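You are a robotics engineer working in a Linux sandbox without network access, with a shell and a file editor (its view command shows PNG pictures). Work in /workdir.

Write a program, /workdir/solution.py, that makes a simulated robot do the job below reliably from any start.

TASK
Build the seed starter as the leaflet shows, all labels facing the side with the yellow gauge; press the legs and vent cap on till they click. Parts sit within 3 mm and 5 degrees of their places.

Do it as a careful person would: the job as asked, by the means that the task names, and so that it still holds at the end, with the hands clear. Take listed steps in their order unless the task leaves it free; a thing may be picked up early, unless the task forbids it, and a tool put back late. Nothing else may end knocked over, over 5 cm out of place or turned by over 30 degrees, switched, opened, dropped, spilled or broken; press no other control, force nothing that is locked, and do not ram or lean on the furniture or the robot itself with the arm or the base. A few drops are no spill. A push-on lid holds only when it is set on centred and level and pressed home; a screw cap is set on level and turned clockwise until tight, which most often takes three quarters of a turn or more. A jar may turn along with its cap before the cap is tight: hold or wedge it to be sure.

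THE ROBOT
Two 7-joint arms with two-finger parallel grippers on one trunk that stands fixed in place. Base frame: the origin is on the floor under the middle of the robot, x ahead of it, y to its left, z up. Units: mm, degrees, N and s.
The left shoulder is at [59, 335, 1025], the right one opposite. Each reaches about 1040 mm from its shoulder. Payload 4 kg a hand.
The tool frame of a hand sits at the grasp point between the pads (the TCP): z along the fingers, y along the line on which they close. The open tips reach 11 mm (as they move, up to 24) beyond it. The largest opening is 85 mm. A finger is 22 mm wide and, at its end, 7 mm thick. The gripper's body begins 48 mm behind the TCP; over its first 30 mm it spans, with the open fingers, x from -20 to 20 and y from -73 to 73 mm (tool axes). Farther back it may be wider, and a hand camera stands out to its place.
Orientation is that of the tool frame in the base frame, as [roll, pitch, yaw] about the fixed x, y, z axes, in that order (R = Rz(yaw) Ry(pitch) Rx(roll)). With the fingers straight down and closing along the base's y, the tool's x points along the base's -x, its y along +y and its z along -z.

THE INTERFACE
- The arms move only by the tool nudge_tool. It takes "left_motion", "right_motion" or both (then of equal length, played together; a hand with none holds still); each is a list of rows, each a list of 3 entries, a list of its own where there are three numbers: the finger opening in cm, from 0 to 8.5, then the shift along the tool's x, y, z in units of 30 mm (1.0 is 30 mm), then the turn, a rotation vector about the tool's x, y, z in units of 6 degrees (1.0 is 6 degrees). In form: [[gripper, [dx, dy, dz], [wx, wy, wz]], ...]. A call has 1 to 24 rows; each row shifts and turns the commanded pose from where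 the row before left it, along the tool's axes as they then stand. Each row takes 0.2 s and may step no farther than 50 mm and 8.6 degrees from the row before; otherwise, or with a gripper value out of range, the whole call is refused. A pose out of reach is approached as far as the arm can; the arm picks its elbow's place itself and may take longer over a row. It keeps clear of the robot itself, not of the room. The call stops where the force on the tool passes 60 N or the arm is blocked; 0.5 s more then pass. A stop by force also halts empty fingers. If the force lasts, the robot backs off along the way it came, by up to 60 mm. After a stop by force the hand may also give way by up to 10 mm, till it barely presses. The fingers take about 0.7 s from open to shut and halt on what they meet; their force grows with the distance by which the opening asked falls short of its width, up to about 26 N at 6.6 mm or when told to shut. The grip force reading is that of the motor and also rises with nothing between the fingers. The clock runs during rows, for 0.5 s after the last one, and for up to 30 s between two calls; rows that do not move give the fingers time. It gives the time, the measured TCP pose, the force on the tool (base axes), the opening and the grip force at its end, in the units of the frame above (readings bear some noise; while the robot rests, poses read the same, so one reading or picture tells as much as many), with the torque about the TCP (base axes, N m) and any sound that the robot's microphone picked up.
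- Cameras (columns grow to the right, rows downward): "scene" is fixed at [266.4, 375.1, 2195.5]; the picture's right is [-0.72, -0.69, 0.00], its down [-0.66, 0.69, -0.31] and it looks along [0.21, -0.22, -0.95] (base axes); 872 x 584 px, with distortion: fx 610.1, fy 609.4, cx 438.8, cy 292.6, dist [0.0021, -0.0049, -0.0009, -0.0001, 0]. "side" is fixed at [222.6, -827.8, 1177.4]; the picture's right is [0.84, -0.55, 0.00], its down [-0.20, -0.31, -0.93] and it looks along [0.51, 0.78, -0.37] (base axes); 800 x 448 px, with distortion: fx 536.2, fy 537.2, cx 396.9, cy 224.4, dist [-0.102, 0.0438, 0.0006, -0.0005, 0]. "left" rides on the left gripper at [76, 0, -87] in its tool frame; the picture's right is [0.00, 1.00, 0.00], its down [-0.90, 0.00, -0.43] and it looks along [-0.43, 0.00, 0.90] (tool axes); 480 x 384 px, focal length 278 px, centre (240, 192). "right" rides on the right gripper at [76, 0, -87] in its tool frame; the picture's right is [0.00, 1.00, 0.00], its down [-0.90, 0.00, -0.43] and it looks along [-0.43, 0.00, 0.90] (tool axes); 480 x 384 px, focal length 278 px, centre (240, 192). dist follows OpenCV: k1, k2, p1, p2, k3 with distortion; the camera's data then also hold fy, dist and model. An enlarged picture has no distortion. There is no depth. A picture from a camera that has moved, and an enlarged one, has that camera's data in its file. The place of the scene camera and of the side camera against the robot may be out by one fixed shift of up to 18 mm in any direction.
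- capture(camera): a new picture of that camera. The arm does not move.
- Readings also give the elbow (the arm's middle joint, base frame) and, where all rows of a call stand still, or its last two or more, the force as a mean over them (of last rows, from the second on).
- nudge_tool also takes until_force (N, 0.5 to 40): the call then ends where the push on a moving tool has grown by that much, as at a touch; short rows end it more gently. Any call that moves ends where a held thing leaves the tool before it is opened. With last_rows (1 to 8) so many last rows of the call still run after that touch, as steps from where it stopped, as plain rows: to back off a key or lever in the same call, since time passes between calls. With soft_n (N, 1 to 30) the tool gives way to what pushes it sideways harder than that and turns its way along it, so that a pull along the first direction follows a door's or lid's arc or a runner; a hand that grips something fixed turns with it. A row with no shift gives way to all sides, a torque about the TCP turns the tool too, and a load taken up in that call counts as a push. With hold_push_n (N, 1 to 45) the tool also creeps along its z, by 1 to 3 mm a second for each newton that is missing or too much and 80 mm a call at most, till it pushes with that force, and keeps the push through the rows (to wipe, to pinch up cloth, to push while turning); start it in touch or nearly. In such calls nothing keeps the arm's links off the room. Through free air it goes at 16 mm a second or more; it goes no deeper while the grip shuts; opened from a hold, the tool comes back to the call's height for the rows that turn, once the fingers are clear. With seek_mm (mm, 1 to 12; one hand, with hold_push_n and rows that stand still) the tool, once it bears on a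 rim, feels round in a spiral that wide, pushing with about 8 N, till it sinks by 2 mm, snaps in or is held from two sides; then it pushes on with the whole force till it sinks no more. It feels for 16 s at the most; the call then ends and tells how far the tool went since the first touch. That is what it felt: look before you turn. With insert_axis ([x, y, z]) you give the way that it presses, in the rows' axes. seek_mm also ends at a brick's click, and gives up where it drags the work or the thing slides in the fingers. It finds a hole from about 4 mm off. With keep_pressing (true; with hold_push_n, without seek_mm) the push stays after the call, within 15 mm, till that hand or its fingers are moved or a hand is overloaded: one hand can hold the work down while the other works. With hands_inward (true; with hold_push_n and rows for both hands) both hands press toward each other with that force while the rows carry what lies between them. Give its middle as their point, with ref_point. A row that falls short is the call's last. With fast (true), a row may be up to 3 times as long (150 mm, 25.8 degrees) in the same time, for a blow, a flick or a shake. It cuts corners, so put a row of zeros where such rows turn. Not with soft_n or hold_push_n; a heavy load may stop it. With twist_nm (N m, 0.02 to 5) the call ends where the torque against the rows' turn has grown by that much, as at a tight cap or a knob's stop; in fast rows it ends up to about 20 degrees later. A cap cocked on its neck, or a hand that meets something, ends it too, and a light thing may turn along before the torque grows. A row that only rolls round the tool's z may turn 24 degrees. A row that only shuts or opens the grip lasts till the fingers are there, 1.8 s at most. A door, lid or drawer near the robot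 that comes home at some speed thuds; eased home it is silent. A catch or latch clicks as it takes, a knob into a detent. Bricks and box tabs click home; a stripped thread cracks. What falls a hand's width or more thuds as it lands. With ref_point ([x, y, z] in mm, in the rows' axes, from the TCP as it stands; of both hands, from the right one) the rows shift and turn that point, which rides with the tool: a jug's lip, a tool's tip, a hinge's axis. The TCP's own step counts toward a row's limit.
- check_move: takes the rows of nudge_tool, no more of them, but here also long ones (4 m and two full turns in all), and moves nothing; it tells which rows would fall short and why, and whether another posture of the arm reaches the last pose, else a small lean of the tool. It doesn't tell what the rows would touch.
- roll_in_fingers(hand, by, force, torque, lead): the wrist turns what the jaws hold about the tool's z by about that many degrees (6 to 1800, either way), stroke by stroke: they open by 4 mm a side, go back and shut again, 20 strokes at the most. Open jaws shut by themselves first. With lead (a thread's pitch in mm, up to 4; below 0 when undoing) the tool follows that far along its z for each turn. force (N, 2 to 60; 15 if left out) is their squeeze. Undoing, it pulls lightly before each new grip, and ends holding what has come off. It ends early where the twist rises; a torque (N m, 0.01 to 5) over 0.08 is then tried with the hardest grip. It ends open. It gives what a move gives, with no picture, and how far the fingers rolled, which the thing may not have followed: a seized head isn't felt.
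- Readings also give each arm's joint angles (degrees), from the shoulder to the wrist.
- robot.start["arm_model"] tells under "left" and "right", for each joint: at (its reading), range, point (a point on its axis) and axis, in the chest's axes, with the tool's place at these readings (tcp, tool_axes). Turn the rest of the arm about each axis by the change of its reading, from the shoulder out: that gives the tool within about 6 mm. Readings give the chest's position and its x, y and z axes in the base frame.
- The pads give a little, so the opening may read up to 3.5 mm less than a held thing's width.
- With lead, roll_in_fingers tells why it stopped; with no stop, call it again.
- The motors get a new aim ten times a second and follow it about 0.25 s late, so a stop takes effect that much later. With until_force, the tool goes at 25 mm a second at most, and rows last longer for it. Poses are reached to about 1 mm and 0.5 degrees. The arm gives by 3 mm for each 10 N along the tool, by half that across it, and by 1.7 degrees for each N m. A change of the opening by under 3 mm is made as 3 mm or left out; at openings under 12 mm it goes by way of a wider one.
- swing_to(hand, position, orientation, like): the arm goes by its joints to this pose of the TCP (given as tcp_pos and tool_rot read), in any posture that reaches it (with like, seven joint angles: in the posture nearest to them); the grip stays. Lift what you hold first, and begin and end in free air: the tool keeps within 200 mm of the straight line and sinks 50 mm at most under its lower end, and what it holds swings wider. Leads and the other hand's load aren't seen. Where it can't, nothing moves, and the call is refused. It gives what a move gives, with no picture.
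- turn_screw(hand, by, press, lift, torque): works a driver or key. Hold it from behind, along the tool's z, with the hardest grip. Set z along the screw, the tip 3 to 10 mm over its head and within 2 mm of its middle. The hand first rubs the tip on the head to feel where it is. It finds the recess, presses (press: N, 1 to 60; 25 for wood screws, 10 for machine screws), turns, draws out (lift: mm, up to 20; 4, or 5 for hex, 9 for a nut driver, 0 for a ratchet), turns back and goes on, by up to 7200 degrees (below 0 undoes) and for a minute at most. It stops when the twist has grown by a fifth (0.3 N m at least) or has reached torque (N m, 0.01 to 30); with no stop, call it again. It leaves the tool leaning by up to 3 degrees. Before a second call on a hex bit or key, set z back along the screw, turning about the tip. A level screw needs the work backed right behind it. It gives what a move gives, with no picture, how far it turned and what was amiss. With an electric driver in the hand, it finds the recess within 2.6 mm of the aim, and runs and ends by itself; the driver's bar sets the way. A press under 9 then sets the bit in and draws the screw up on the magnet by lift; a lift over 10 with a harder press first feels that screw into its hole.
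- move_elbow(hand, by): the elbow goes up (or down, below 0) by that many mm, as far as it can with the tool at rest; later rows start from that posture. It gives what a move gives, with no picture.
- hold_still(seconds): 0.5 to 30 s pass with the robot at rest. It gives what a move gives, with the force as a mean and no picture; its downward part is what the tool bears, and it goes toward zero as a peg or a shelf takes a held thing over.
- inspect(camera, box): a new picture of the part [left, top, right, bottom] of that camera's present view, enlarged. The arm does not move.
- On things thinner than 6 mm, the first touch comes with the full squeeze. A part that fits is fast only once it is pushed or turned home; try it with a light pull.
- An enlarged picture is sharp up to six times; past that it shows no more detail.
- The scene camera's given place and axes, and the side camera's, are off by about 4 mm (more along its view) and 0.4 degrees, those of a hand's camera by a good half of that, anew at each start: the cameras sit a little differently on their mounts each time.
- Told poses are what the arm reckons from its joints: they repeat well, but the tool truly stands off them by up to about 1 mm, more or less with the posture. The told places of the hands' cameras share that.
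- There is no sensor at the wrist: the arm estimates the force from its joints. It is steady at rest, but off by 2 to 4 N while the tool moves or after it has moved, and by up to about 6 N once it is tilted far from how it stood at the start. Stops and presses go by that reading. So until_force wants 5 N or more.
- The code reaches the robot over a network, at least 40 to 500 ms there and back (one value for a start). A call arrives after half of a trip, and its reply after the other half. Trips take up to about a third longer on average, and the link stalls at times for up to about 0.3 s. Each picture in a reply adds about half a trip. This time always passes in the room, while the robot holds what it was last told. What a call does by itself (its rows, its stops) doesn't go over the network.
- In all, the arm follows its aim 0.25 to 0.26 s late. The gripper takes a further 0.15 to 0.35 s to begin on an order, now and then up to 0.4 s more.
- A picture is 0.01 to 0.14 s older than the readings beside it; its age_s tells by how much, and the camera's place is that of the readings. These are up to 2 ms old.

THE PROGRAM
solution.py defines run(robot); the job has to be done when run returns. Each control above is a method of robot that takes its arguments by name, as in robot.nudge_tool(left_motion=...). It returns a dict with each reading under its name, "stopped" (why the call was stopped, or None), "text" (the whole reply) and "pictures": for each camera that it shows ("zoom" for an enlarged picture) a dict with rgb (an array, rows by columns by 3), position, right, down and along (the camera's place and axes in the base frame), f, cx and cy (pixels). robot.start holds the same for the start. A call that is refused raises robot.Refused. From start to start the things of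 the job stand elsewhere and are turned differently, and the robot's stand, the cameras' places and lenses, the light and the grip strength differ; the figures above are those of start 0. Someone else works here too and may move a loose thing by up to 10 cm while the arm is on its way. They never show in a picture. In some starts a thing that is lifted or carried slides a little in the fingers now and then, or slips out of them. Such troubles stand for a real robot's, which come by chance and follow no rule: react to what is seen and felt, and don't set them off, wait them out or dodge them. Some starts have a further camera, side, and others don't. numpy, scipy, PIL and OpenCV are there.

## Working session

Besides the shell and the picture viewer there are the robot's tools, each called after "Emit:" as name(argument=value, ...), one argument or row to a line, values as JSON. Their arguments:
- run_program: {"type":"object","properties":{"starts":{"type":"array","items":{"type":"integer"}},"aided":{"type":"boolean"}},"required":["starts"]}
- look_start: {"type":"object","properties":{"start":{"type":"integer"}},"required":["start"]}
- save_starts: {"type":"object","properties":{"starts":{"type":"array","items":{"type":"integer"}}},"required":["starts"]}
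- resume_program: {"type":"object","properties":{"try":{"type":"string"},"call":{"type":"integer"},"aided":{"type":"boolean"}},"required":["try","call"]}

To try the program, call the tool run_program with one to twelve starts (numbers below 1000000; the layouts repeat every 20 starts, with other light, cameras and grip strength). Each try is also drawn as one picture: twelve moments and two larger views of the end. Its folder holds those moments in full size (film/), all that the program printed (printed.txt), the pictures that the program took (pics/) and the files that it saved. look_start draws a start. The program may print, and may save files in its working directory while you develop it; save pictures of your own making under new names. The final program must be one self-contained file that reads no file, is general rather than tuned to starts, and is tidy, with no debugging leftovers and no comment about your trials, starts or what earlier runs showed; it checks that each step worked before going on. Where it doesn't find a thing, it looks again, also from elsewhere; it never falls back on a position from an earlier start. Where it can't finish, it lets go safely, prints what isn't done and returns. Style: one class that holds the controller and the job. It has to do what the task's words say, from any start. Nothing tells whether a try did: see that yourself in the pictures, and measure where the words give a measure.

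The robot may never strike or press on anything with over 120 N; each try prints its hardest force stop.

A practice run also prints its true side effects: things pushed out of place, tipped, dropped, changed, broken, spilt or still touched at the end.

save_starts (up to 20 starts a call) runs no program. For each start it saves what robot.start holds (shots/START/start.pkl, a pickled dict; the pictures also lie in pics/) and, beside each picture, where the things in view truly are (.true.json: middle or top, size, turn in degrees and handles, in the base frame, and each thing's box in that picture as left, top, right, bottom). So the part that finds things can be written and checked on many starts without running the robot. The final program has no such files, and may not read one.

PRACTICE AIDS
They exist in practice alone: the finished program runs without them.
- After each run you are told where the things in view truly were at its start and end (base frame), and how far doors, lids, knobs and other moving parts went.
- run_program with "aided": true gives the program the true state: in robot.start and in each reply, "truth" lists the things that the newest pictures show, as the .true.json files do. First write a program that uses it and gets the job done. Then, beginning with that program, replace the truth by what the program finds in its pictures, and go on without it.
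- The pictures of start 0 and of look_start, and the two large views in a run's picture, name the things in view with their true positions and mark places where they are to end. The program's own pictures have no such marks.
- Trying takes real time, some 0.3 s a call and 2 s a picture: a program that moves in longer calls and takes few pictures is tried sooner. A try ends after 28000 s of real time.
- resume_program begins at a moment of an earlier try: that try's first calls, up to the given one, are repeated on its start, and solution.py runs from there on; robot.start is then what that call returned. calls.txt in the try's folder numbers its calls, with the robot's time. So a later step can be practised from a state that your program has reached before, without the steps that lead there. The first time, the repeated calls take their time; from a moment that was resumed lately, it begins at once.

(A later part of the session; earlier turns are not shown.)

```bash
cd /workdir; cp dev/solution_final5.py solution.py; grep -hE 'GAIN|WHITE' runs/056*/log.txt | cut -c1-100 | paste - - - - | cut -c1-220; grep -vE '^\s*$' runs/056_start137/log.txt | cut -c1-150 | head -50
```

```text
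GAIN {'left': 1.7}	  WHITE left [252.99 252.99 245.  ] True	  WHITE right [165.48 158.9  143.6 ] False	  WHITE scene [164.66 159.55 143.58] False
GAIN {'left': 1.7, 'right': 1.7}	  WHITE left [253.   253.   252.98] True	  WHITE left [253.   253.   246.19] True	  WHITE left [253.   253.   252.88] True
GAIN {'left': 1.55, 'right': 1.3}	  WHITE left [253.   248.79 208.43] True	  WHITE right [210.9  187.41 150.95] False	  WHITE scene [169.72 158.31 127.46] False
GAIN {'left': 1.7}	  WHITE left [252.99 248.48 215.63] True	  WHITE right [175.31 165.92 143.35] False	  WHITE scene [168.46 159.92 139.25] False
GAIN {'left': 1.55, 'right': 1.3}	  WHITE left [253.   252.99 225.65] True	  WHITE right [200.62 189.39 159.09] False	  WHITE scene [173.98 159.8  132.86] False
GAIN {}	  WHITE left [254.02 253.92 253.25] True	  WHITE right [179.42 177.7  160.47] False	  WHITE scene [172.99 159.15 140.37] False
GAIN {'left': 1.7, 'right': 1.7}	  WHITE left [253.   253.   234.08] True	  WHITE right [253.   252.99 234.45] True	  WHITE scene [140.89 135.81 117.19] False
GAIN {'left': 1.55, 'right': 1.3}	  WHITE left [251.37 238.93 206.52] True	  WHITE right [191.44 174.54 148.13] False	  WHITE scene [143.68 131.81 113.63] False
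GAIN {'left': 1.7, 'right': 1.7}
> find_tray @0 t=0
  f001 tray 0.98 [515.8 20.1 738.4 | yaw -0.1 tilt 0.1] d [ 1.8  2.2 -1.6] [-0.1 -0.1 -0.1]
  f002 tray 0.99 [515.7 20.2 738.1 | yaw -0.1 tilt 0.1] d [-0.1  0.  -0.2] [-0. -0.  0.]
  f003 tray 1.00 [515.1 18.9 738.2 | yaw -0.0 tilt 0.1] d [-10.6  -1.3  -1.8] [ 0.1 -0.  -0. ]
  f004 tray 1.00 [515.2 19.0 737.8 | yaw -0.0 tilt 0.1] d [ 0.   0.1 -0.4] [ 0. -0.  0.]
  f005 tray 0.97 [514.6 19.6 738.2 | yaw -0.1 tilt 0.2] d [ 1.5  0.7 -1.8] [-0.1  0.2 -0.1]
  f006 tray 0.98 [514.7 19.6 738.0 | yaw -0.1 tilt 0.3] d [ 0.1 -0.  -0.2] [0. 0. 0.]
  f007 tray 0.99 [516.0 20.5 738.7 | yaw -0.1 tilt 0.1] d [ 1.3  0.8 -1.3] [ 0.   0.1 -0.1]
  f008 tray 0.99 [516.0 20.5 738.6 | yaw -0.1 tilt 0.1] d [ 0.  -0.  -0.1] [ 0.  0. -0.]
  f009 tray 0.98 [514.9 20.2 738.3 | yaw -0.2 tilt 0.3] d [ 0.9 -0.3 -1.7] [ 0.3 -0.1 -0.2]
  f010 tray 0.99 [514.9 20.1 738.1 | yaw -0.2 tilt 0.3] d [-0.  -0.1 -0.2] [ 0.   0.1 -0. ]
  WHITE left [253.   253.   252.98] True
  FAIL finding the tray
> find_tray @33 t=91
  f011 tray 1.00 [515.7 20.1 738.5 | yaw -0.0 tilt 0.2] d [ 1.7  2.2 -1.5] [-0.1 -0.2 -0. ]
  f012 tray 1.00 [515.7 20.2 738.3 | yaw -0.0 tilt 0.4] d [-0.1  0.  -0.2] [-0.1 -0.1  0. ]
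  f013 tray 1.00 [515.2 18.3 738.2 | yaw -0.0 tilt 0.1] d [-10.4  -1.9  -1.8] [ 0.1 -0.  -0. ]
  f014 tray 1.00 [515.2 18.4 737.9 | yaw -0.0 tilt 0.1] d [-0.   0.  -0.4] [-0. -0.  0.]
  f015 tray 0.98 [514.7 19.7 738.4 | yaw -0.2 tilt 0.2] d [ 1.5  1.4 -1.6] [-0.1  0.1 -0.2]
  f016 tray 0.98 [514.7 19.7 738.2 | yaw -0.2 tilt 0.2] d [ 0.   0.  -0.2] [ 0. -0.  0.]
  f017 tray 0.99 [516.0 20.5 738.8 | yaw -0.1 tilt 0.1] d [ 1.3  0.8 -1.2] [-0.   0.1 -0.1]
  f018 tray 0.99 [516.0 20.5 738.7 | yaw -0.1 tilt 0.2] d [ 0.   0.  -0.1] [ 0.  0. -0.]
  f019 tray 0.98 [514.9 20.4 738.7 | yaw -0.2 tilt 0.2] d [ 0.9 -0.2 -1.3] [ 0.2 -0.1 -0.2]
  f020 tray 0.99 [514.9 20.3 738.5 | yaw -0.2 tilt 0.2] d [-0.  -0.  -0.2] [0.  0.1 0. ]
  WHITE left [253.   253.   246.19] True
  FAIL finding the tray
> find_tray @64 t=170
  f021 tray 1.00 [515.8 20.2 738.2 | yaw -0.1 tilt 0.1] d [ 1.8  2.2 -1.8] [-0.1 -0.1 -0.1]
  f022 tray 1.00 [515.7 20.2 737.9 | yaw -0.1 tilt 0.1] d [-0.1  0.  -0.2] [-0. -0.  0.]
  f023 tray 1.00 [515.4 18.7 738.2 | yaw -0.0 tilt 0.3] d [ 1.7 -1.6 -1.8] [ 0.2 -0.1 -0. ]
  f024 tray 1.00 [515.4 18.7 737.8 | yaw -0.0 tilt 0.5] d [-0.1 -0.1 -0.4] [ 0.1 -0.2  0. ]
  f025 tray 0.98 [514.9 19.6 738.4 | yaw -0.1 tilt 0.2] d [ 1.5  1.  -1.6] [-0.1  0.2 -0.1]
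  f026 tray 0.98 [514.9 19.6 738.2 | yaw -0.1 tilt 0.2] d [ 0.  -0.  -0.2] [0. 0. 0.]
  f027 tray 0.99 [516.2 20.5 738.4 | yaw -0.1 tilt 0.1] d [ 1.3  0.8 -1.6] [-0.   0.1 -0.1]
  f028 tray 0.99 [516.2 20.5 738.3 | yaw -0.1 tilt 0.2] d [ 0.  -0.  -0.1] [0. 0. 0.]
  f029 tray 0.99 [514.9 20.1 738.5 | yaw -0.2 tilt 0.3] d [ 0.7  1.5 -1.5] [ 0.3 -0.1 -0.2]
  f030 tray 0.99 [514.9 20.0 738.3 | yaw -0.2 tilt 0.3] d [-0.  -0.1 -0.2] [ 0.   0.1 -0. ]
  WHITE left [253.   253.   252.88] True
  FAIL finding the tray
calls 97
```

```bash
cd /workdir && grep -nE '> install|FAIL|HEARD|STOP|NOTE|IDENT|REFUSED|GAVE' runs/056_start142/log.txt | cut -c1-170 | sed -n 1,110p
```

```text
59:> install leg[565.4 17.7 744.2 | yaw 0.0 tilt 0.0] @48 t=114
83:    HEARD snap @82
89:> install leg[565.4 221.7 744.2 | yaw 0.0 tilt 0.0] @87 t=201
111:    HEARD snap @124
117:> install leg[465.4 17.7 744.2 | yaw 0.0 tilt 0.0] @130 t=298
170:    HEARD snap @161
176:> install leg[465.4 221.7 744.2 | yaw 0.0 tilt 0.0] @166 t=375
199:    HEARD snap @195
205:> install deck[515.4 119.7 784.2 | yaw 0.0 tilt 0.0] @200 t=446
231:> install pot[551.4 179.7 744.2 | yaw 0.0 tilt 0.0] @221 t=492
252:> install pot[551.4 119.7 744.2 | yaw 0.0 tilt 0.0] @245 t=540
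288:> install pot[551.4 59.7 744.2 | yaw 0.0 tilt 0.0] @267 t=584
310:> install pot[479.4 179.7 744.2 | yaw 0.0 tilt 0.0] @289 t=628
332:> install pot[479.4 119.7 744.2 | yaw 0.0 tilt 0.0] @310 t=670
354:      NOTE right hand out of reach, approached as far as the arm can: row 7 (row 7: the arm would meet the robot's body; short by 4.0 mm and 2.0 degrees)
355:      NOTE right hand out of reach, approached as far as the arm can: row 3 (row 3: the arm would meet the other arm; short by 5.0 mm and 0.0 degrees)
356:      NOTE right hand out of reach, approached as far as the arm can: row 1 (row 1: the arm would meet the other arm; short by 4.0 mm and 0.0 degrees)
358:      NOTE right hand out of reach, approached as far as the arm can: row 15 (row 15: joint 3, 7 at its end (1 is at the shoulder); short by 15.0 mm and 8.0 degrees)
359:      NOTE right hand out of reach, approached as far as the arm can: row 1 (row 1: joint 3, 7 at its end (1 is at the shoulder); short by 5.0 mm and 3.0 degrees)
360:      NOTE right hand out of reach, approached as far as the arm can: row 3 (row 3: joint 3, 5, 7 at its end (1 is at the shoulder); short by 9.0 mm and 5.0 degrees)
361:      NOTE right hand out of reach, approached as far as the arm can: row 2 (row 2: joint 3, 5, 7 at its end (1 is at the shoulder); short by 7.0 mm and 4.0 degrees)
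367:> install pot[479.4 59.7 744.2 | yaw 0.0 tilt 0.0] @347 t=746
369:    NOTE right hand out of reach, approached as far as the arm can: row 2 (row 2: joint 3, 5, 7 at its end (1 is at the shoulder); short by 5.0 mm and 2.0 degrees)
370:    NOTE right hand out of reach, approached as far as the arm can: row 2 (row 2: joint 3, 5 at its end (1 is at the shoulder); short by 6.0 mm and 3.0 degrees)
407:> install red label[551.4 179.7 772.2 | yaw 0.0 tilt 0.0] @373 t=801
427:    FAIL seeing the red label on its seat
437:    IDENT red label @403 ('[550.6 179.3 772.5 | yaw -1.1 tilt 0.6]', 0.98)
492:    IDENT red label @440 ('[551.6 178.8 772.3 | yaw -0.0 tilt 0.0]', 1.0)
571:    IDENT red label @520 ('[553.4 175.3 772.6 | yaw -0.5 tilt 5.2]', 1.0)
611:      NOTE right hand out of reach, approached as far as the arm can: row 12 (row 12: joint 4 at its end (1 is at the shoulder); short by 7.0 mm and 4.0 degrees)
612:      NOTE right hand out of reach, approached as far as the arm can: row 1 (row 1: joint 4 at its end (1 is at the shoulder); short by 7.0 mm and 4.0 degrees)
613:      NOTE right hand out of reach, approached as far as the arm can: row 2 (row 2: joint 4 at its end (1 is at the shoulder); short by 4.0 mm and 2.0 degrees)
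614:      NOTE right hand out of reach, approached as far as the arm can: row 2 (row 2: joint 4, 6 at its end (1 is at the shoulder); short by 5.0 mm and 3.0 degrees)
619:    IDENT red label @546 ('[437.4 -160.1 768.4 | yaw -98.7 tilt 90.8]', 0.99)
631:    IDENT red label @562 ('[553.6 174.8 763.0 | yaw -0.3 tilt 4.8]', 0.9)
641:      NOTE right hand out of reach, approached as far as the arm can: row 14 (row 14: joint 3, 7 at its end (1 is at the shoulder); short by 8.0 mm and 4.0 degrees)
642:      NOTE right hand out of reach, approached as far as the arm can: row 1 (row 1: joint 3, 7 at its end (1 is at the shoulder); short by 4.0 mm and 2.0 degrees)
643:      NOTE right hand out of reach, approached as far as the arm can: row 2 (row 2: joint 3, 7 at its end (1 is at the shoulder); short by 8.0 mm and 4.0 degrees)
648:    IDENT red label @581 ('[553.5 174.7 771.9 | yaw 1.1 tilt 5.6]', 1.0)
651:    NOTE right hand out of reach, approached as far as the arm can: row 2 (row 2: joint 3, 5, 7 at its end (1 is at the shoulder); short by 6.0 mm and 3.0 degrees)
652:    NOTE right hand out of reach, approached as far as the arm can: row 2 (row 2: joint 3, 5, 7 at its end (1 is at the shoulder); short by 7.0 mm and 3.0 degrees)
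727:    IDENT red label @670 ('[552.8 175.5 773.0 | yaw -0.8 tilt 5.1]', 0.97)
773:    IDENT red label @699 None
782:    IDENT red label @712 ('[552.7 175.5 772.5 | yaw 179.1 tilt 5.2]', 0.98)
792:      NOTE right hand out of reach, approached as far as the arm can: row 14 (row 14: joint 3, 7 at its end (1 is at the shoulder); short by 8.0 mm and 4.0 degrees)
793:      NOTE right hand out of reach, approached as far as the arm can: row 1 (row 1: joint 3, 7 at its end (1 is at the shoulder); short by 4.0 mm and 2.0 degrees)
794:      NOTE right hand out of reach, approached as far as the arm can: row 2 (row 2: joint 3, 7 at its end (1 is at the shoulder); short by 7.0 mm and 3.0 degrees)
799:    IDENT red label @732 ('[553.3 174.7 772.2 | yaw 0.9 tilt 5.9]', 1.0)
802:    NOTE right hand out of reach, approached as far as the arm can: row 2 (row 2: joint 3, 5, 7 at its end (1 is at the shoulder); short by 4.0 mm and 2.0 degrees)
803:    NOTE right hand out of reach, approached as far as the arm can: row 2 (row 2: joint 3, 5, 7 at its end (1 is at the shoulder); short by 7.0 mm and 3.0 degrees)
881:    IDENT red label @815 ('[553.7 177.4 772.6 | yaw -0.7 tilt 1.5]', 0.99)
923:      NOTE right hand out of reach, approached as far as the arm can: row 13 (row 13: joint 4 at its end (1 is at the shoulder); short by 6.0 mm and 3.0 degrees)
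924:      NOTE right hand out of reach, approached as far as the arm can: row 1 (row 1: joint 4 at its end (1 is at the shoulder); short by 8.0 mm and 5.0 degrees)
925:      NOTE right hand out of reach, approached as far as the arm can: row 2 (row 2: joint 4 at its end (1 is at the shoulder); short by 4.0 mm and 2.0 degrees)
926:      NOTE right hand out of reach, approached as far as the arm can: row 2 (row 2: joint 4 at its end (1 is at the shoulder); short by 5.0 mm and 2.0 degrees)
931:    IDENT red label @842 ('[445.0 -154.8 769.8 | yaw -93.0 tilt 61.4]', 0.94)
936:      NOTE right hand out of reach, approached as far as the arm can: row 11 (row 11: joint 4 at its end (1 is at the shoulder); short by 6.0 mm and 3.0 degrees)
937:      NOTE right hand out of reach, approached as far as the arm can: row 1 (row 1: joint 4 at its end (1 is at the shoulder); short by 7.0 mm and 4.0 degrees)
938:      NOTE right hand out of reach, approached as far as the arm can: row 2 (row 2: joint 4, 6 at its end (1 is at the shoulder); short by 5.0 mm and 2.0 degrees)
939:      NOTE right hand out of reach, approached as far as the arm can: row 2 (row 2: joint 4, 6 at its end (1 is at the shoulder); short by 5.0 mm and 2.0 degrees)
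944:    IDENT red label @854 ('[444.9 -154.8 769.7 | yaw -92.9 tilt 61.2]', 0.94)
958:    IDENT red label @871 ('[553.9 177.3 772.5 | yaw 0.6 tilt 1.6]', 0.98)
974:    FAIL gripping the red label
982:      NOTE right hand out of reach, approached as far as the arm can: row 12 (row 12: joint 4 at its end (1 is at the shoulder); short by 7.0 mm and 4.0 degrees)
983:      NOTE right hand out of reach, approached as far as the arm can: row 1 (row 1: joint 4 at its end (1 is at the shoulder); short by 7.0 mm and 4.0 degrees)
984:      NOTE right hand out of reach, approached as far as the arm can: row 2 (row 2: joint 4, 6 at its end (1 is at the shoulder); short by 5.0 mm and 2.0 degrees)
985:      NOTE right hand out of reach, approached as far as the arm can: row 2 (row 2: joint 4, 6 at its end (1 is at the shoulder); short by 5.0 mm and 2.0 degrees)
990:    IDENT red label @909 ('[444.9 -154.8 769.5 | yaw -93.3 tilt 61.2]', 0.97)
992:    NOTE right hand out of reach, approached as far as the arm can: row 3 (row 3: joint 4 at its end (1 is at the shoulder); short by 4.0 mm and 2.0 degrees)
993:    NOTE right hand out of reach, approached as far as the arm can: row 2 (row 2: joint 4 at its end (1 is at the shoulder); short by 5.0 mm and 3.0 degrees)
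1032:    IDENT red label @933 ('[554.0 177.3 772.1 | yaw -0.8 tilt 1.6]', 0.99)
1047:    IDENT red label @952 ('[551.3 176.8 770.1 | yaw -169.9 tilt 0.9]', 0.87)
1057:      NOTE right hand out of reach, approached as far as the arm can: row 14 (row 14: joint 3, 7 at its end (1 is at the shoulder); short by 8.0 mm and 4.0 degrees)
1058:      NOTE right hand out of reach, approached as far as the arm can: row 1 (row 1: joint 3, 7 at its end (1 is at the shoulder); short by 4.0 mm and 2.0 degrees)
1059:      NOTE right hand out of reach, approached as far as the arm can: row 2 (row 2: joint 3, 7 at its end (1 is at the shoulder); short by 7.0 mm and 3.0 degrees)
1064:    IDENT red label @971 ('[553.8 176.8 771.6 | yaw 0.5 tilt 1.3]', 1.0)
1067:    NOTE right hand out of reach, approached as far as the arm can: row 2 (row 2: joint 3, 5, 7 at its end (1 is at the shoulder); short by 5.0 mm and 3.0 degrees)
1068:    NOTE right hand out of reach, approached as far as the arm can: row 2 (row 2: joint 3, 5, 7 at its end (1 is at the shoulder); short by 7.0 mm and 3.0 degrees)
1163:      NOTE right hand out of reach, approached as far as the arm can: row 16 (row 16: joint 4, 7 at its end (1 is at the shoulder); short by 13.0 mm and 8.0 degrees)
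1164:      NOTE right hand out of reach, approached as far as the arm can: row 1 (row 1: joint 4, 7 at its end (1 is at the shoulder); short by 10.0 mm and 6.0 degrees)
1165:      NOTE right hand out of reach, approached as far as the arm can: row 2 (row 2: joint 4, 7 at its end (1 is at the shoulder); short by 5.0 mm and 2.0 degrees)
1166:      NOTE right hand out of reach, approached as far as the arm can: row 2 (row 2: joint 4, 7 at its end (1 is at the shoulder); short by 5.0 mm and 2.0 degrees)
1170:    IDENT red label @1070 None
1172:    NOTE right hand out of reach, approached as far as the arm can: row 4 (row 4: joint 4, 7 at its end (1 is at the shoulder); short by 8.0 mm and 5.0 degrees)
1173:    NOTE right hand out of reach, approached as far as the arm can: row 2 (row 2: joint 4, 7 at its end (1 is at the shoulder); short by 4.0 mm and 2.0 degrees)
1211:    IDENT red label @1092 ('[554.1 176.9 772.2 | yaw -0.8 tilt 1.6]', 1.0)
1232:    IDENT red label @1120 ('[553.9 177.0 772.1 | yaw 0.4 tilt 1.5]', 1.0)
1243:    FAIL finding the red label at its place
1315:    IDENT red label @1174 ('[554.2 176.9 772.2 | yaw -0.7 tilt 1.7]', 1.0)
1329:    IDENT red label @1190 ('[554.0 176.9 769.4 | yaw -0.0 tilt 1.5]', 0.95)
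1331:    NOTE right hand out of reach, approached as far as the arm can: row 20 (row 20: the arm would meet the robot's body; short by 15.0 mm and 6.0 degrees)
1339:      NOTE right hand out of reach, approached as far as the arm can: row 14 (row 14: joint 3, 7 at its end (1 is at the shoulder); short by 7.0 mm and 4.0 degrees)
1340:      NOTE right hand out of reach, approached as far as the arm can: row 1 (row 1: joint 3, 7 at its end (1 is at the shoulder); short by 4.0 mm and 2.0 degrees)
1341:      NOTE right hand out of reach, approached as far as the arm can: row 2 (row 2: joint 3, 7 at its end (1 is at the shoulder); short by 8.0 mm and 4.0 degrees)
1346:    IDENT red label @1209 ('[554.1 176.7 771.5 | yaw 0.8 tilt 1.4]', 1.0)
1349:    NOTE right hand out of reach, approached as far as the arm can: row 2 (row 2: joint 3, 5, 7 at its end (1 is at the shoulder); short by 6.0 mm and 3.0 degrees)
1350:    NOTE right hand out of reach, approached as far as the arm can: row 2 (row 2: joint 3, 5, 7 at its end (1 is at the shoulder); short by 6.0 mm and 3.0 degrees)
1360:    FAIL finding the red label at its place
1432:    IDENT red label @1262 ('[553.8 177.2 772.4 | yaw -0.7 tilt 1.4]', 0.99)
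1447:    IDENT red label @1281 ('[553.3 177.5 772.4 | yaw -0.6 tilt 1.2]', 0.97)
1457:      NOTE right hand out of reach, approached as far as the arm can: row 14 (row 14: joint 3, 7 at its end (1 is at the shoulder); short by 8.0 mm and 4.0 degrees)
1458:      NOTE right hand out of reach, approached as far as the arm can: row 1 (row 1: joint 3, 7 at its end (1 is at the shoulder); short by 4.0 mm and 2.0 degrees)
1459:      NOTE right hand out of reach, approached as far as the arm can: row 2 (row 2: joint 3, 7 at its end (1 is at the shoulder); short by 7.0 mm and 3.0 degrees)
1464:    IDENT red label @1302 ('[553.9 176.7 771.7 | yaw 0.7 tilt 1.4]', 1.0)
1467:    NOTE right hand out of reach, approached as far as the arm can: row 2 (row 2: joint 3, 5, 7 at its end (1 is at the shoulder); short by 6.0 mm and 3.0 degrees)
1468:    NOTE right hand out of reach, approached as far as the arm can: row 2 (row 2: joint 3, 5, 7 at its end (1 is at the shoulder); short by 7.0 mm and 3.0 degrees)
1542:    IDENT red label @1383 ('[407.3 -258.7 744.3 | yaw -66.0 tilt 90.2]', 0.99)
1552:    HEARD thud, thud, thud @1393
1554:    FAIL lifting the red label
1557:      FAIL finding room
```

```bash
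cd /workdir && sed -n 332,366p runs/056_start142/log.txt | cut -c1-170; echo ...; sed -n 405,580p runs/056_start142/log.txt | grep -vE 'f[0-9]+ (deck|pot|rack|block|cap|leg|dome)|miss before|mid \[' | cut -c1-175
```

```text
> install pot[479.4 119.7 744.2 | yaw 0.0 tilt 0.0] @310 t=670
  > review pot[349.9 482.4 740.7 | yaw 10.1 tilt 0.2] plan(left cost 2.2 lean 0 w 50 play 16 drop 0 seat) [479.7 119.6 744.2 | yaw -0.1 tilt 0.0] @310 t=670
    f139 pot 0.95 [351.2 481.5 739.7 | yaw 10.1 tilt 0.1] d [ 1.2 -1.  -1. ] [ 0.1 -0.1  0. ]
  < review plan(left cost 2.2 lean -15 w 50 play 16 drop 0 seat)
  > pick pot[351.2 481.5 739.7 | yaw 10.1 tilt 0.1] plan(left cost 2.2 lean -15 w 50 play 16 drop 0 seat) @313 t=680
    > feel_down left [350.6 483.8 811.0 | yaw 100.1 tilt 164.9] 4 [-0. -0.  1.] @316 t=684
    < feel_down 0.23
      miss before [ 0.36 -0.06] after [-0.24 -0.66] rot [-0.08 -0.03 -0.3 ] F [ 1.1 -1.  -1.4] w 66.2
      held w 49.6 F [ 1.3 -1.4 -1.8]
  > lower_load left pot[479.4 119.7 744.2 | yaw 0.0 tilt 0.0] [0.0 0.0 0.0 | yaw 180.0 tilt 0.0] 0 @319 t=689
    > check_load left @321 t=698
      f140 pot 0.81 [480.1 154.4 821.0 | yaw -179.6 tilt 0.2] d [0.7 0.1 1.3] [ 0.  -0.1  0.2]
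      f141 pot 0.88 [480.1 154.1 821.0 | yaw -179.6 tilt 0.2] d [0.8 0.  1.3] [ 0.  -0.2  0.2]
    f142 deck 0.97 [515.6 119.4 783.6 | yaw 0.0 tilt 0.3] d [-0.1 -0.1 -0.6] [-0.2 -0.3  0.1]
    > feel_down left [479.5 118.2 809.7 | yaw -90.2 tilt 164.9] 2.50 @324 t=700
    < feel_down 5.67
      miss before [ 0.27 -0.51] after [0.77 0.69] rot [ 0.13  0.18 -0.13] F [ 1.3  1.1 -0.3] w 49.6
  > check_seat left pot[480.1 120.3 744.9 | yaw 179.9 tilt 0.2] pot[479.4 119.7 744.2 | yaw 0.0 tilt 0.0] @328 t=710
    f143 pot 0.73 [480.1 123.4 741.0 | yaw 179.9 tilt 0.2] d [ 0.6  3.9 -3.2] [ 0.2  0.1 -0.1]
    f144 pot 0.76 [480.0 123.9 740.6 | yaw 180.0 tilt 0.4] d [ 0.5  4.3 -3.6] [ 0.4  0.2 -0. ]
      SITS pot False side [-0.6 -3.9 -3.2] high -3.1 turn [-0.2 -0.1 -0.1]
    > look_round [480.17 123.28 771.45] 84.62 3 @331 t=713
      NOTE right hand out of reach, approached as far as the arm can: row 7 (row 7: the arm would meet the robot's body; short by 4.0 mm and 2.0 degrees)
      NOTE right hand out of reach, approached as far as the arm can: row 3 (row 3: the arm would meet the other arm; short by 5.0 mm and 0.0 degrees)
      NOTE right hand out of reach, approached as far as the arm can: row 1 (row 1: the arm would meet the other arm; short by 4.0 mm and 0.0 degrees)
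      GLIDE right to [361.7 191.7 895.2 | yaw -30.0 tilt 130.0] at [362.3 190.6 900.1 | yaw -29.7 tilt 130.2] F [-1.6 -3.9  0.3] j [-88.8, -62.2, -149.0, 55.7, 21.6, 79.2
      NOTE right hand out of reach, approached as far as the arm can: row 15 (row 15: joint 3, 7 at its end (1 is at the shoulder); short by 15.0 mm and 8.0 degrees)
      NOTE right hand out of reach, approached as far as the arm can: row 1 (row 1: joint 3, 7 at its end (1 is at the shoulder); short by 5.0 mm and 3.0 degrees)
      NOTE right hand out of reach, approached as far as the arm can: row 3 (row 3: joint 3, 5, 7 at its end (1 is at the shoulder); short by 9.0 mm and 5.0 degrees)
      NOTE right hand out of reach, approached as far as the arm can: row 2 (row 2: joint 3, 5, 7 at its end (1 is at the shoulder); short by 7.0 mm and 4.0 degrees)
      GLIDE right to [548.6 4.8 895.2 | yaw 120.0 tilt 130.0] at [452.3 98.6 902.3 | yaw 42.2 tilt 130.8] F [ 0.7 -3.9  0.5] j [-130.2, -30.3, -176.5, 124.0, 174.3, 23.3,
    < look_round (rec,rec,rec)
    f145 pot 0.97 [480.0 119.7 745.2 | yaw 179.9 tilt 0.4] d [ 0.1 -3.6  4.2] [-0.1  0.3 -0. ]
      SITS pot True side [-0.6 -0.2  1. ] high 1.2 turn [-0.1 -0.4 -0.2]
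    > tick_off pot[480.0 119.7 745.2 | yaw 179.9 tilt 0.4] pot[479.4 119.7 744.2 | yaw 0.0 tilt 0.0] @347 t=746
...
      SITS pot True side [-0.1 -0.1 -4.7] high -4.4 turn [-0.7 -0.   0.5]
    > tick_off pot[480.2 60.1 739.5 | yaw -179.3 tilt 0.7] pot[479.4 59.7 744.2 | yaw 0.0 tilt 0.0] @373 t=801
> install red label[551.4 179.7 772.2 | yaw 0.0 tilt 0.0] @373 t=801
  > review red label[448.9 -109.7 746.2 | yaw -4.4 tilt 0.0] plan(left cost 0.1 lean 0 w 2.2 play 16 drop 0 seat) [551.6 179.2 772.2 | yaw -0.1 tilt 0.0] @373 t=801
    f168 red label 0.86 [449.9 -109.8 746.2 | yaw -4.3 tilt 1.2] d [1.9 0.  0. ] [-0.1  1.2  0. ]
  < review plan(left cost 0.1 lean 0 w 2.2 play 16 drop 0 seat)
  > pick red label[448.8 -109.7 746.2 | yaw -4.3 tilt 0.0] plan(left cost 0.1 lean 0 w 2.2 play 16 drop 0 seat) @375 t=804
    > feel_down left [448.8 -109.7 826.9 | yaw -94.3 tilt 180.0] 4 [ 0. -0.  1.] @378 t=807
    < feel_down -1.11
      held w 1.9 F [ 1.6  0.3 -0.7]
  > lower_load left red label[551.4 179.7 772.2 | yaw 0.0 tilt 0.0] [0.0 0.0 0.0 | yaw -0.0 tilt 0.0] 0 @381 t=813
    > check_load left @382 t=818
      f169 red label 1.00 [551.7 249.8 810.9 | yaw -0.1 tilt 0.3] d [-0.1 -0.  -0.2] [-0.3 -0.1 -0. ]
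    > feel_down left [550.9 179.8 847.4 | yaw -90.0 tilt 179.7] 2.50 @385 t=820
    < feel_down 4.86
  > check_seat left red label[551.9 178.9 772.0 | yaw -0.1 tilt 0.3] red label[551.4 179.7 772.2 | yaw 0.0 tilt 0.0] @388 t=828
    f171 red label 0.51 [549.0 179.1 772.2 | yaw 0.1 tilt 0.3] d [-1.8 -0.5 -0. ] [-0.1  0.2  0.1]
    f172 red label 0.58 [548.9 176.4 772.1 | yaw 0.5 tilt 0.8] d [-1.8 -2.7 -0.1] [-0.7  0.3  0.6]
    FAIL seeing the red label on its seat
  > recover @390 t=830
  < recover False
  > look_round [550.94 179.64 760.19] 200 1 @390 t=830
  < look_round (rec)
  > examine red label [549.42 175.74 805.49] @396 t=847
    > look_round [549.42 175.74 805.49] 80.30 3 @396 t=847
    < look_round (rec,rec,rec)
    > identify (rec,rec,rec) red label [549.42 175.74 805.49] @403 t=862
    < identify red label[550.6 179.3 772.5 | yaw -1.1 tilt 0.6]
    IDENT red label @403 ('[550.6 179.3 772.5 | yaw -1.1 tilt 0.6]', 0.98)
  > survey @403 t=862
  < survey <4>
  > read_rack @411 t=879
    f174 blue label 0.98 [437.2 -261.3 746.2 | yaw -4.6 tilt 2.0] d [ 1.5  0.2 -0.1] [ 0.1  2.  -0.4]
    f175 yellow label 0.96 [440.3 -223.8 746.1 | yaw -4.3 tilt 1.5] d [ 1.5 -0.1 -0.1] [ 0.1  1.5 -0.1]
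    f176 red label 0.93 [443.4 -186.0 746.1 | yaw -4.3 tilt 1.6] d [ 1.8 -0.2 -0.1] [-0.   1.6 -0. ]
    f177 blue label 1.00 [446.2 -148.0 746.2 | yaw -4.5 tilt 1.6] d [ 1.8 -0.2 -0.1] [ 0.   1.6 -0.2]
    f178 yellow label 0.39 [448.6 -109.6 746.2 | yaw -4.2 tilt 0.8] d [ 0.8  0.3 -0. ] [0.  0.8 0. ]
    f179 yellow label 0.89 [451.3 -72.3 746.2 | yaw -4.9 tilt 2.0] d [ 1.5 -0.1 -0.1] [-0.1  2.  -0.7]
  > look_round [ 425.39 -320.27  740.19] 200 1 @414 t=892
  < look_round (rec)
  > look_round [ 605.39 -320.27  740.19] 200 1 @418 t=905
  < look_round (rec)
  > look_round [ 425.39 -100.27  740.19] 200 1 @420 t=908
  < look_round (rec)
  > look_round [ 605.39 -100.27  740.19] 200 1 @423 t=915
  < look_round (rec)
  > look_round [425.39 119.73 740.19] 200 1 @425 t=920
  < look_round (rec)
  > look_round [605.39 119.73 740.19] 200 1 @428 t=925
  < look_round (rec)
  > look_round [425.39 339.73 740.19] 200 1 @430 t=929
  < look_round (rec)
  > examine red label [491.33 145.13 790.88] @433 t=934
    > look_round [491.33 145.13 790.88] 80.30 3 @433 t=934
    < look_round (rec,rec,rec)
    > identify (rec,rec,rec) red label [491.33 145.13 790.88] @440 t=948
    < identify red label[551.6 178.8 772.3 | yaw -0.0 tilt 0.0]
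    IDENT red label @440 ('[551.6 178.8 772.3 | yaw -0.0 tilt 0.0]', 1.0)
  > look_round [605.39 339.73 740.19] 200 1 @440 t=948
    TANGLED right [-7.8, 52.0, -36.9, 84.2, 152.1, -51.9, -73.7]
  < look_round (rec)
  > look_round [425.39 559.73 740.19] 200 1 @446 t=975
  < look_round (rec)
  > look_round [605.39 559.73 740.19] 200 1 @448 t=978
  < look_round (rec)
  > review red label[442.7 -185.8 746.2 | yaw -4.2 tilt 0.0] plan(left cost 0.1 lean 0 w 2.2 play 16 drop 0 seat) [550.9 179.6 772.2 | yaw -0.0 tilt 0.0] @451 t=982
    f181 red label 0.94 [442.9 -185.7 746.2 | yaw -4.6 tilt 2.0] d [1.5 0.  0. ] [ 0.1  2.  -0.4]
  < review plan(left cost 0.1 lean 0 w 2.2 play 16 drop 0 seat)
  > pick red label[442.9 -185.7 746.2 | yaw -4.2 tilt 0.0] plan(left cost 0.1 lean 0 w 2.2 play 16 drop 0 seat) @458 t=1003
    > feel_down left [442.9 -185.7 826.9 | yaw -94.2 tilt 180.0] 4 [ 0. -0.  1.] @461 t=1007
    < feel_down -0.81
      held w 1.9 F [ 1.5  0.  -1.8]
  > lower_load left red label[551.4 179.7 772.2 | yaw 0.0 tilt 0.0] [-0.0 0.0 0.0 | yaw -0.0 tilt 0.0] 0 @464 t=1013
    > check_load left @465 t=1018
      f182 red label 1.00 [550.5 250.3 811.9 | yaw -0.2 tilt 0.6] d [-0.4 -0.  -0.1] [-0.2  0.1 -0. ]
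    > feel_down left [551.2 179.8 847.1 | yaw -90.0 tilt 179.7] 2.50 @468 t=1020
    < feel_down 44.02
    > check_load left @471 t=1025
      f184 red label 1.00 [550.8 251.3 812.2 | yaw 0.1 tilt 0.8] d [-1.   0.1  0.2] [0.1 1.  0.1]
    > feel_down left [551.1 179.1 846.9 | yaw -90.1 tilt 178.8] 2.50 @474 t=1028
    < feel_down 43.77
    > check_load left @478 t=1033
      f186 red label 0.78 [551.1 216.0 819.5 | yaw -0.2 tilt 0.7] d [ 0.3  0.  -0.7] [-0.   0.4  0. ]
      f187 red label 1.00 [551.1 220.6 819.6 | yaw -0.2 tilt 4.4] d [-0.1  0.  -0.9] [0.  4.2 0. ]
    > feel_down left [551.0 187.2 847.7 | yaw -90.1 tilt 174.7] 2.50 @481 t=1035
    < feel_down 40.26
    > check_load left @484 t=1040
      f189 red label 1.00 [551.3 212.8 819.5 | yaw -0.2 tilt 0.5] d [-0.   0.  -0.1] [-0.  -0.1  0. ]
    > feel_down left [551.6 169.7 847.8 | yaw -89.9 tilt 174.7] 2.50 @488 t=1042
    < feel_down 38.55
    > check_load left @491 t=1048
      f191 red label 0.06 [550.6 247.0 812.2 | yaw 0.4 tilt 0.6] d [-0.6 -0.   0.3] [-0.   0.8  0. ]
      f192 red label 0.06 [550.7 247.1 812.1 | yaw 0.4 tilt 0.9] d [-0.3  0.   0.1] [ 0.   1.2 -0. ]
      f193 red label 0.06 [550.7 247.1 812.1 | yaw 0.4 tilt 0.9] d [-0.3  0.   0.2] [ 0.   1.2 -0. ]
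    > feel_down left [553.3 175.7 847.8 | yaw -89.8 tilt 174.7] 2.50 @494 t=1050
    < feel_down 35.95
    > check_load left @497 t=1056
      f195 red label 0.07 [550.9 246.5 812.0 | yaw 0.4 tilt 1.3] d [-0.9 -0.   0.4] [-0.   1.3 -0. ]
      f196 red label 0.09 [550.8 246.7 811.9 | yaw 0.4 tilt 1.9] d [-0.5 -0.   0.2] [-0.1  1.9 -0. ]
      f197 red label 0.09 [550.8 246.6 811.9 | yaw 0.4 tilt 1.8] d [-0.5 -0.   0.3] [-0.1  1.9 -0. ]
    > feel_down left [550.2 178.9 847.8 | yaw -90.1 tilt 174.7] 2.50 @500 t=1058
    < feel_down 32.05
  > recover @502 t=1062
    > unload left @503 t=1063
      > set_down left [442.9 -185.7 746.2 | yaw -4.2 tilt 0.0] @503 t=1063
        > lower_load left red label[442.9 -185.7 746.2 | yaw -4.2 tilt 0.0] [0.0 0.0 0.0 | yaw 0.0 tilt 0.0] @503 t=1063
          > check_load left @504 t=1068
            f199 red label 0.22 [440.8 -184.8 842.2 | yaw -4.7 tilt 1.0] d [-0.3 -0.6  0. ] [-1.1  0.3 -0.2]
            f200 red label 0.33 [441.2 -181.1 842.3 | yaw -4.7 tilt 3.1] d [-0.9 -0.5  0. ] [-1.1  3.1 -0.3]
            f201 red label 0.00 [442.5 -185.6 842.1 | yaw -4.4 tilt 0.2] d [-0.  0.  0.] [-0.  0.  0.]
          > feel_down left [442.7 -185.3 821.8 | yaw -94.4 tilt 174.7] 2.50 @506 t=1069
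          < feel_down 18.65
    < unload True
  < recover True
  > look_round [550.94 179.64 760.19] 200 1 @509 t=1077
  < look_round (rec)
  > examine red label [551.95 179.67 805.29] @514 t=1094
    > look_round [551.95 179.67 805.29] 80.30 3 @514 t=1094
    < look_round (rec,rec,rec)
    > identify (rec,rec,rec) red label [551.95 179.67 805.29] @520 t=1108
    < identify red label[553.4 175.3 772.6 | yaw -0.5 tilt 5.2]
    IDENT red label @520 ('[553.4 175.3 772.6 | yaw -0.5 tilt 5.2]', 1.0)
  > survey @520 t=1108
  < survey <4>
```

```bash
cd /workdir && ls && ls src dev && wc -l src/*.py solution.py && diff solution.py dev/solution_final5.py && echo same
```

```text
data
dev
pics
runs
shots
solution.py
src
start0
dev:
ba.py
base.py
build.py
colors.py
dimlib.py
dims.py
dims2.py
dims3.py
dims4.py
env.py
ev.sh
gripview.py
hook.py
last.sh
mkresume.py
mont.py
offline.py
ortho.py
refine.py
solution_029.py
solution_final1.py
solution_final2.py
solution_final3.py
solution_final4.py
solution_final5.py
solution_final6.py
span.py
sub.py
t_95.py
t_95b.py
t_95c.py
t_99.py
t_99b.py
t_burn.py
t_cap.py
t_cap2.py
t_capseat.py
t_chim.py
t_chim2.py
t_col.py
t_col2.py
t_dome.py
t_dome2.py
t_feat.py
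t_gain.py
t_gain2.py
t_gain3.py
t_gain4.py
t_id.py
t_id2.py
t_id3.py
t_id4.py
t_id5.py
t_inhand.py
t_legs.py
t_none.py
t_ph2.py
t_phantom.py
t_plan.py
t_press.py
t_rack2.py
t_rack3.py
t_refit.py
t_reg.py
t_scene.py
t_slide.py
t_stock.py
t_straw.py
t_stuck.py
t_stuck2.py
t_stuck3.py
tail.py
timeline.py
x_cap.py
x_dome.py
x_doubt.py
x_drop.py
x_drop2.py
x_drop3.py
x_edge.py
x_few.py
x_flat.py
x_gain.py
x_lab.py
x_one.py
x_stop.py
x_survey.py

src:
10_head.py
20_parts.py
30_class.py
40_vision.py
45_survey.py
47_strays.py
50_plan.py
60_skills.py
   135 src/10_head.py
   297 src/20_parts.py
   247 src/30_class.py
   269 src/40_vision.py
   296 src/45_survey.py
   252 src/47_strays.py
   299 src/50_plan.py
   475 src/60_skills.py
  2254 solution.py
  4524 total
same
```

```bash
cd /workdir && for f in src/*.py; do diff -u /tmp/src_final5/$(basename $f) $f; done
```

```text
--- /tmp/src_final5/45_survey.py	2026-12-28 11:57:02.326870399 +0000
+++ src/45_survey.py	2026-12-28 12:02:49.863908077 +0000
@@ -169,6 +169,15 @@
         return [self.enlarge("scene", corner, corner + tile) for corner in corners
                 if ((pixels > corner) & (pixels < corner + tile)).all(1).sum() > 2]
 
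+    def overview(self, points):
+        """The scene camera's picture, enlarged to the part that shows the points."""
+        for hand in HANDS:
+            self.park(hand)
+        whole = self.capture("scene")
+        pixels, _ = self.project(whole, points)
+        return self.enlarge("scene", *np.clip([pixels.min(0), pixels.max(0)], 0,
+                                              whole.rgb.shape[1::-1]))
+
     def find_tray(self):
         """Locates the tray and makes all three cameras agree about it."""
         for hand in HANDS:
@@ -183,10 +192,7 @@
         self.tray = part("tray", seen, loose=False)
         self.things = [self.tray]
         self.calibrate()
-        for hand in HANDS:
-            self.park(hand)
-        pixels, _ = self.project(whole, carried(seen, oblong(140, 180, 0)))
-        close = [self.enlarge("scene", np.maximum(pixels.min(0), 0), pixels.max(0))]
+        close = [self.overview(carried(seen, oblong(140, 180, 0)))]
         for spread in ((7, 7, 12, 0.3, 0.3, 3), (1, 1, 8, 0.2, 0.2, 0.5)):
             seen, _ = self.fit(close, "tray", seen, spread)
         self.camera_error["scene"] = self.tray.pose @ inverse(seen)
@@ -200,6 +206,14 @@
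         self.white[pictures[0].camera] = self.table_colour(
             self.top_view(pictures, area, self.table))
 
+    def dazzled(self, camera):
+        """Whether the table is burnt out in a camera's pictures."""
+        return np.max(self.white.get(camera, 0)) > np.log(245)
+
+    def blind_to(self, camera, thing):
+        """A dazzled camera loses the clear dome, but none of the other things."""
+        return thing.kind == "dome" and self.dazzled(camera)
+
     def has_room(self, thing):
         """Whether a thing's core is clear of all other known things."""
         corners = SHAPES[thing.kind].corners.reshape(-1, 3)
@@ -254,7 +268,7 @@
             return
         hand, tool, _ = min(options, key=lambda option: awkwardness(*option[1:]))
         picture = self.look_from(hand, tool, carried(rack.pose, skin([box(33, 126, 0, 95)], 500)))
-        if not self.refit(picture, rack, (5, 7, 0.5, 0.2, 0.2, 2)):
+        if not self.refit([picture], rack, (5, 7, 0.5, 0.2, 0.2, 2)):
             self.forget(rack)
             return
         self.things = [thing for thing in self.things if not thing.slot]
--- /tmp/src_final5/47_strays.py	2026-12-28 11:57:02.326793169 +0000
+++ src/47_strays.py	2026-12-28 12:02:10.720726029 +0000
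@@ -197,7 +197,7 @@
             view = self.view_from(hand, tool, 85)
             seen = self.in_sight(view, ring(20, 10)[::4] + point, screens).mean()
             options.append(Record(hand=hand, tool=tool, side=unit(view.pose[:3, 3] - point),
-                                  cost=cost + 5 * (1 - seen)))
+                                  cost=cost + 5 * (1 - seen) + 6 * self.dazzled(hand)))
         pictures, sides = [], []
 
         def demerit(option):
--- /tmp/src_final5/60_skills.py	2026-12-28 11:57:02.326759429 +0000
+++ src/60_skills.py	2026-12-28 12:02:49.864072397 +0000
@@ -17,15 +17,14 @@
                             - seen + min(self.strain(hand, pose), 20) / 40, len(options), pose))
         return min(options)[2]
 
-    def refit(self, picture, thing, *spreads, pivot=None):
-        """Corrects a thing's pose by a picture, by a wider spread only if that fits far better.
+    def refit(self, pictures, thing, *spreads, pivot=None):
+        """Corrects a thing's pose by pictures, by a wider spread only if that fits far better.
 
         Returns the score of the fit, or 0 if none convinces.
         """
         guess, least, best = thing.pose, CONVINCING.get(thing.kind, 0.55), 0
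         for spread in spreads:
-            pose, score = self.fit([picture], thing.kind, guess, spread, pivot,
-                                   self.screens(thing))
+            pose, score = self.fit(pictures, thing.kind, guess, spread, pivot, self.screens(thing))
             if score > least:
                 thing.pose, least, best = pose, score - 0.04, score
             least += 0.12
@@ -36,12 +35,11 @@
     def picture_of(self, hand, thing, margin=12):
         return self.close_up(hand, carried(thing.pose, SHAPES[thing.kind].points), margin)
 
-    def confirm(self, hand, thing):
+    def confirm(self, picture, thing):
         """Makes sure of a loose thing's place and of its neighbours' before the hand goes down."""
-        picture = self.picture_of(hand, thing, 55)
         if thing.slot:
             rack = self.loose("rack")[0]
-            found = self.refit(picture, rack, (2, 3, 0.5, 0.4, 0.2, 1))
+            found = self.refit([picture], rack, (2, 3, 0.5, 0.4, 0.2, 1))
             self.fill_rack(rack)
             if found and self.fit([picture], thing.kind, thing.pose, spread_of(thing.kind),
                                   screens=self.screens(thing))[1] > 0.5:
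@@ -52,8 +50,8 @@
         for other in self.standing():
             if other.loose and other is not thing and not other.exact and self.gap(
                     carried(thing.pose, SHAPES[thing.kind].points), [other]).min() < 60:
-                other.exact = self.refit(picture, other, spread_of(other.kind)) > 0
-        thing.exact = self.refit(picture, thing, spread_of(thing.kind)) > 0
+                other.exact = self.refit([picture], other, spread_of(other.kind)) > 0
+        thing.exact = self.refit([picture], thing, spread_of(thing.kind)) > 0
         if thing.exact:
             self.orient([picture], thing)
         return thing.exact
@@ -67,7 +65,7 @@
         picture = self.picture_of(hand, thing)
         # A pot shows too little of a slight tilt, and hangs as it was taken.
         tilt = 0.1 if thing.kind == "pot" else 1
-        best = self.refit(picture, thing, (1, 0.3, 1, 0.5 * tilt, 1.2 * tilt, 0.7),
+        best = self.refit([picture], thing, (1, 0.3, 1, 0.5 * tilt, 1.2 * tilt, 0.7),
                           (2, 0.3, 2, 0.5 * tilt, 4 * tilt, 1), (6, 0.3, 6, 0.5, 12, 2),
                           pivot=pivot)
         # After a poor fit it may have slid and swung far; a label seen edge-on would not tell.
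@@ -114,8 +112,12 @@
         """Takes a close look at a thing; returns the plan as that look leaves it."""
         self.give_way(plan.hand)
         self.open_wide(plan.hand)
-        self.travel(plan.hand, self.viewpoint(plan.hand, thing.pose @ plan.grasp.tool, thing))
-        self.require(self.confirm(plan.hand, thing), f"finding the {thing.kind} at its place")
+        if self.blind_to(plan.hand, thing):
+            picture = self.overview(carried(thing.pose, ring(190, 40)))
+        else:
+            self.travel(plan.hand, self.viewpoint(plan.hand, thing.pose @ plan.grasp.tool, thing))
+            picture = self.picture_of(plan.hand, thing, 55)
+        self.require(self.confirm(picture, thing), f"finding the {thing.kind} at its place")
         plan, _ = self.route([thing], seat)
         self.require(plan, f"finding a grasp on the {thing.kind}")
         return plan
@@ -208,7 +210,7 @@
                 pose, score = self.fit([picture], "pins", before, (2, 2, 0.3, 0.2, 0.2, 0.7))
                 base.thing.pose = pose if score > 0.55 else before
             else:
-                self.refit(picture, base.thing, (1.5, 1.5, 0.3, 0.2, 0.2, 0.5))
+                self.refit([picture], base.thing, (1.5, 1.5, 0.3, 0.2, 0.2, 0.5))
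             if base.thing.pose is before:
                 unseen.append(base.thing)
             else:
@@ -307,18 +309,18 @@
 
     def check_seat(self, hand, thing, step):
         """Looks at a thing that was let go, and ticks its step off if it has clicked or sits."""
+        def shows_seated(pictures, spread):
+            seen = self.refit(pictures, thing, spread, (4, 4, 5, 4, 4, 4))
+            self.require(seen or self.clicked, f"seeing the {thing.kind} on its seat")
+            return self.clicked or self.sits(thing, step)
         thing.pose = self.nearest_seat(thing, step)
         self.open_wide(hand)
         self.travel(hand, self.viewpoint(hand, self.aim[hand], thing))
-        seen = self.refit(self.picture_of(hand, thing), thing, (1.5, 1.5, 2, 1.5, 1.5, 1.5),
-                          (4, 4, 5, 4, 4, 4))
-        self.require(seen or self.clicked, f"seeing the {thing.kind} on its seat")
-        if not (self.clicked or self.sits(thing, step)):
-            # One view tells a height poorly, so a doubt is settled from three sides.
-            pictures = self.look_round(middle_of(thing), 40 + radius_of(thing.kind), 3)
-            thing.pose, _ = self.fit(pictures, thing.kind, thing.pose, (2, 2, 4, 2, 2, 2),
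-                                     screens=self.screens(thing))
-        if self.clicked or self.sits(thing, step):
+        seated = not self.blind_to(hand, thing) and shows_seated(
+            [self.picture_of(hand, thing)], (1.5, 1.5, 2, 1.5, 1.5, 1.5))
+        # One view tells a height poorly, so a doubt is settled from three sides.
+        if seated or shows_seated(self.look_round(middle_of(thing), 40 + radius_of(thing.kind), 3),
+                                  (2, 2, 4, 2, 2, 2)):
             self.tick_off(thing, step)
 
     def tick_off(self, thing, step):
```

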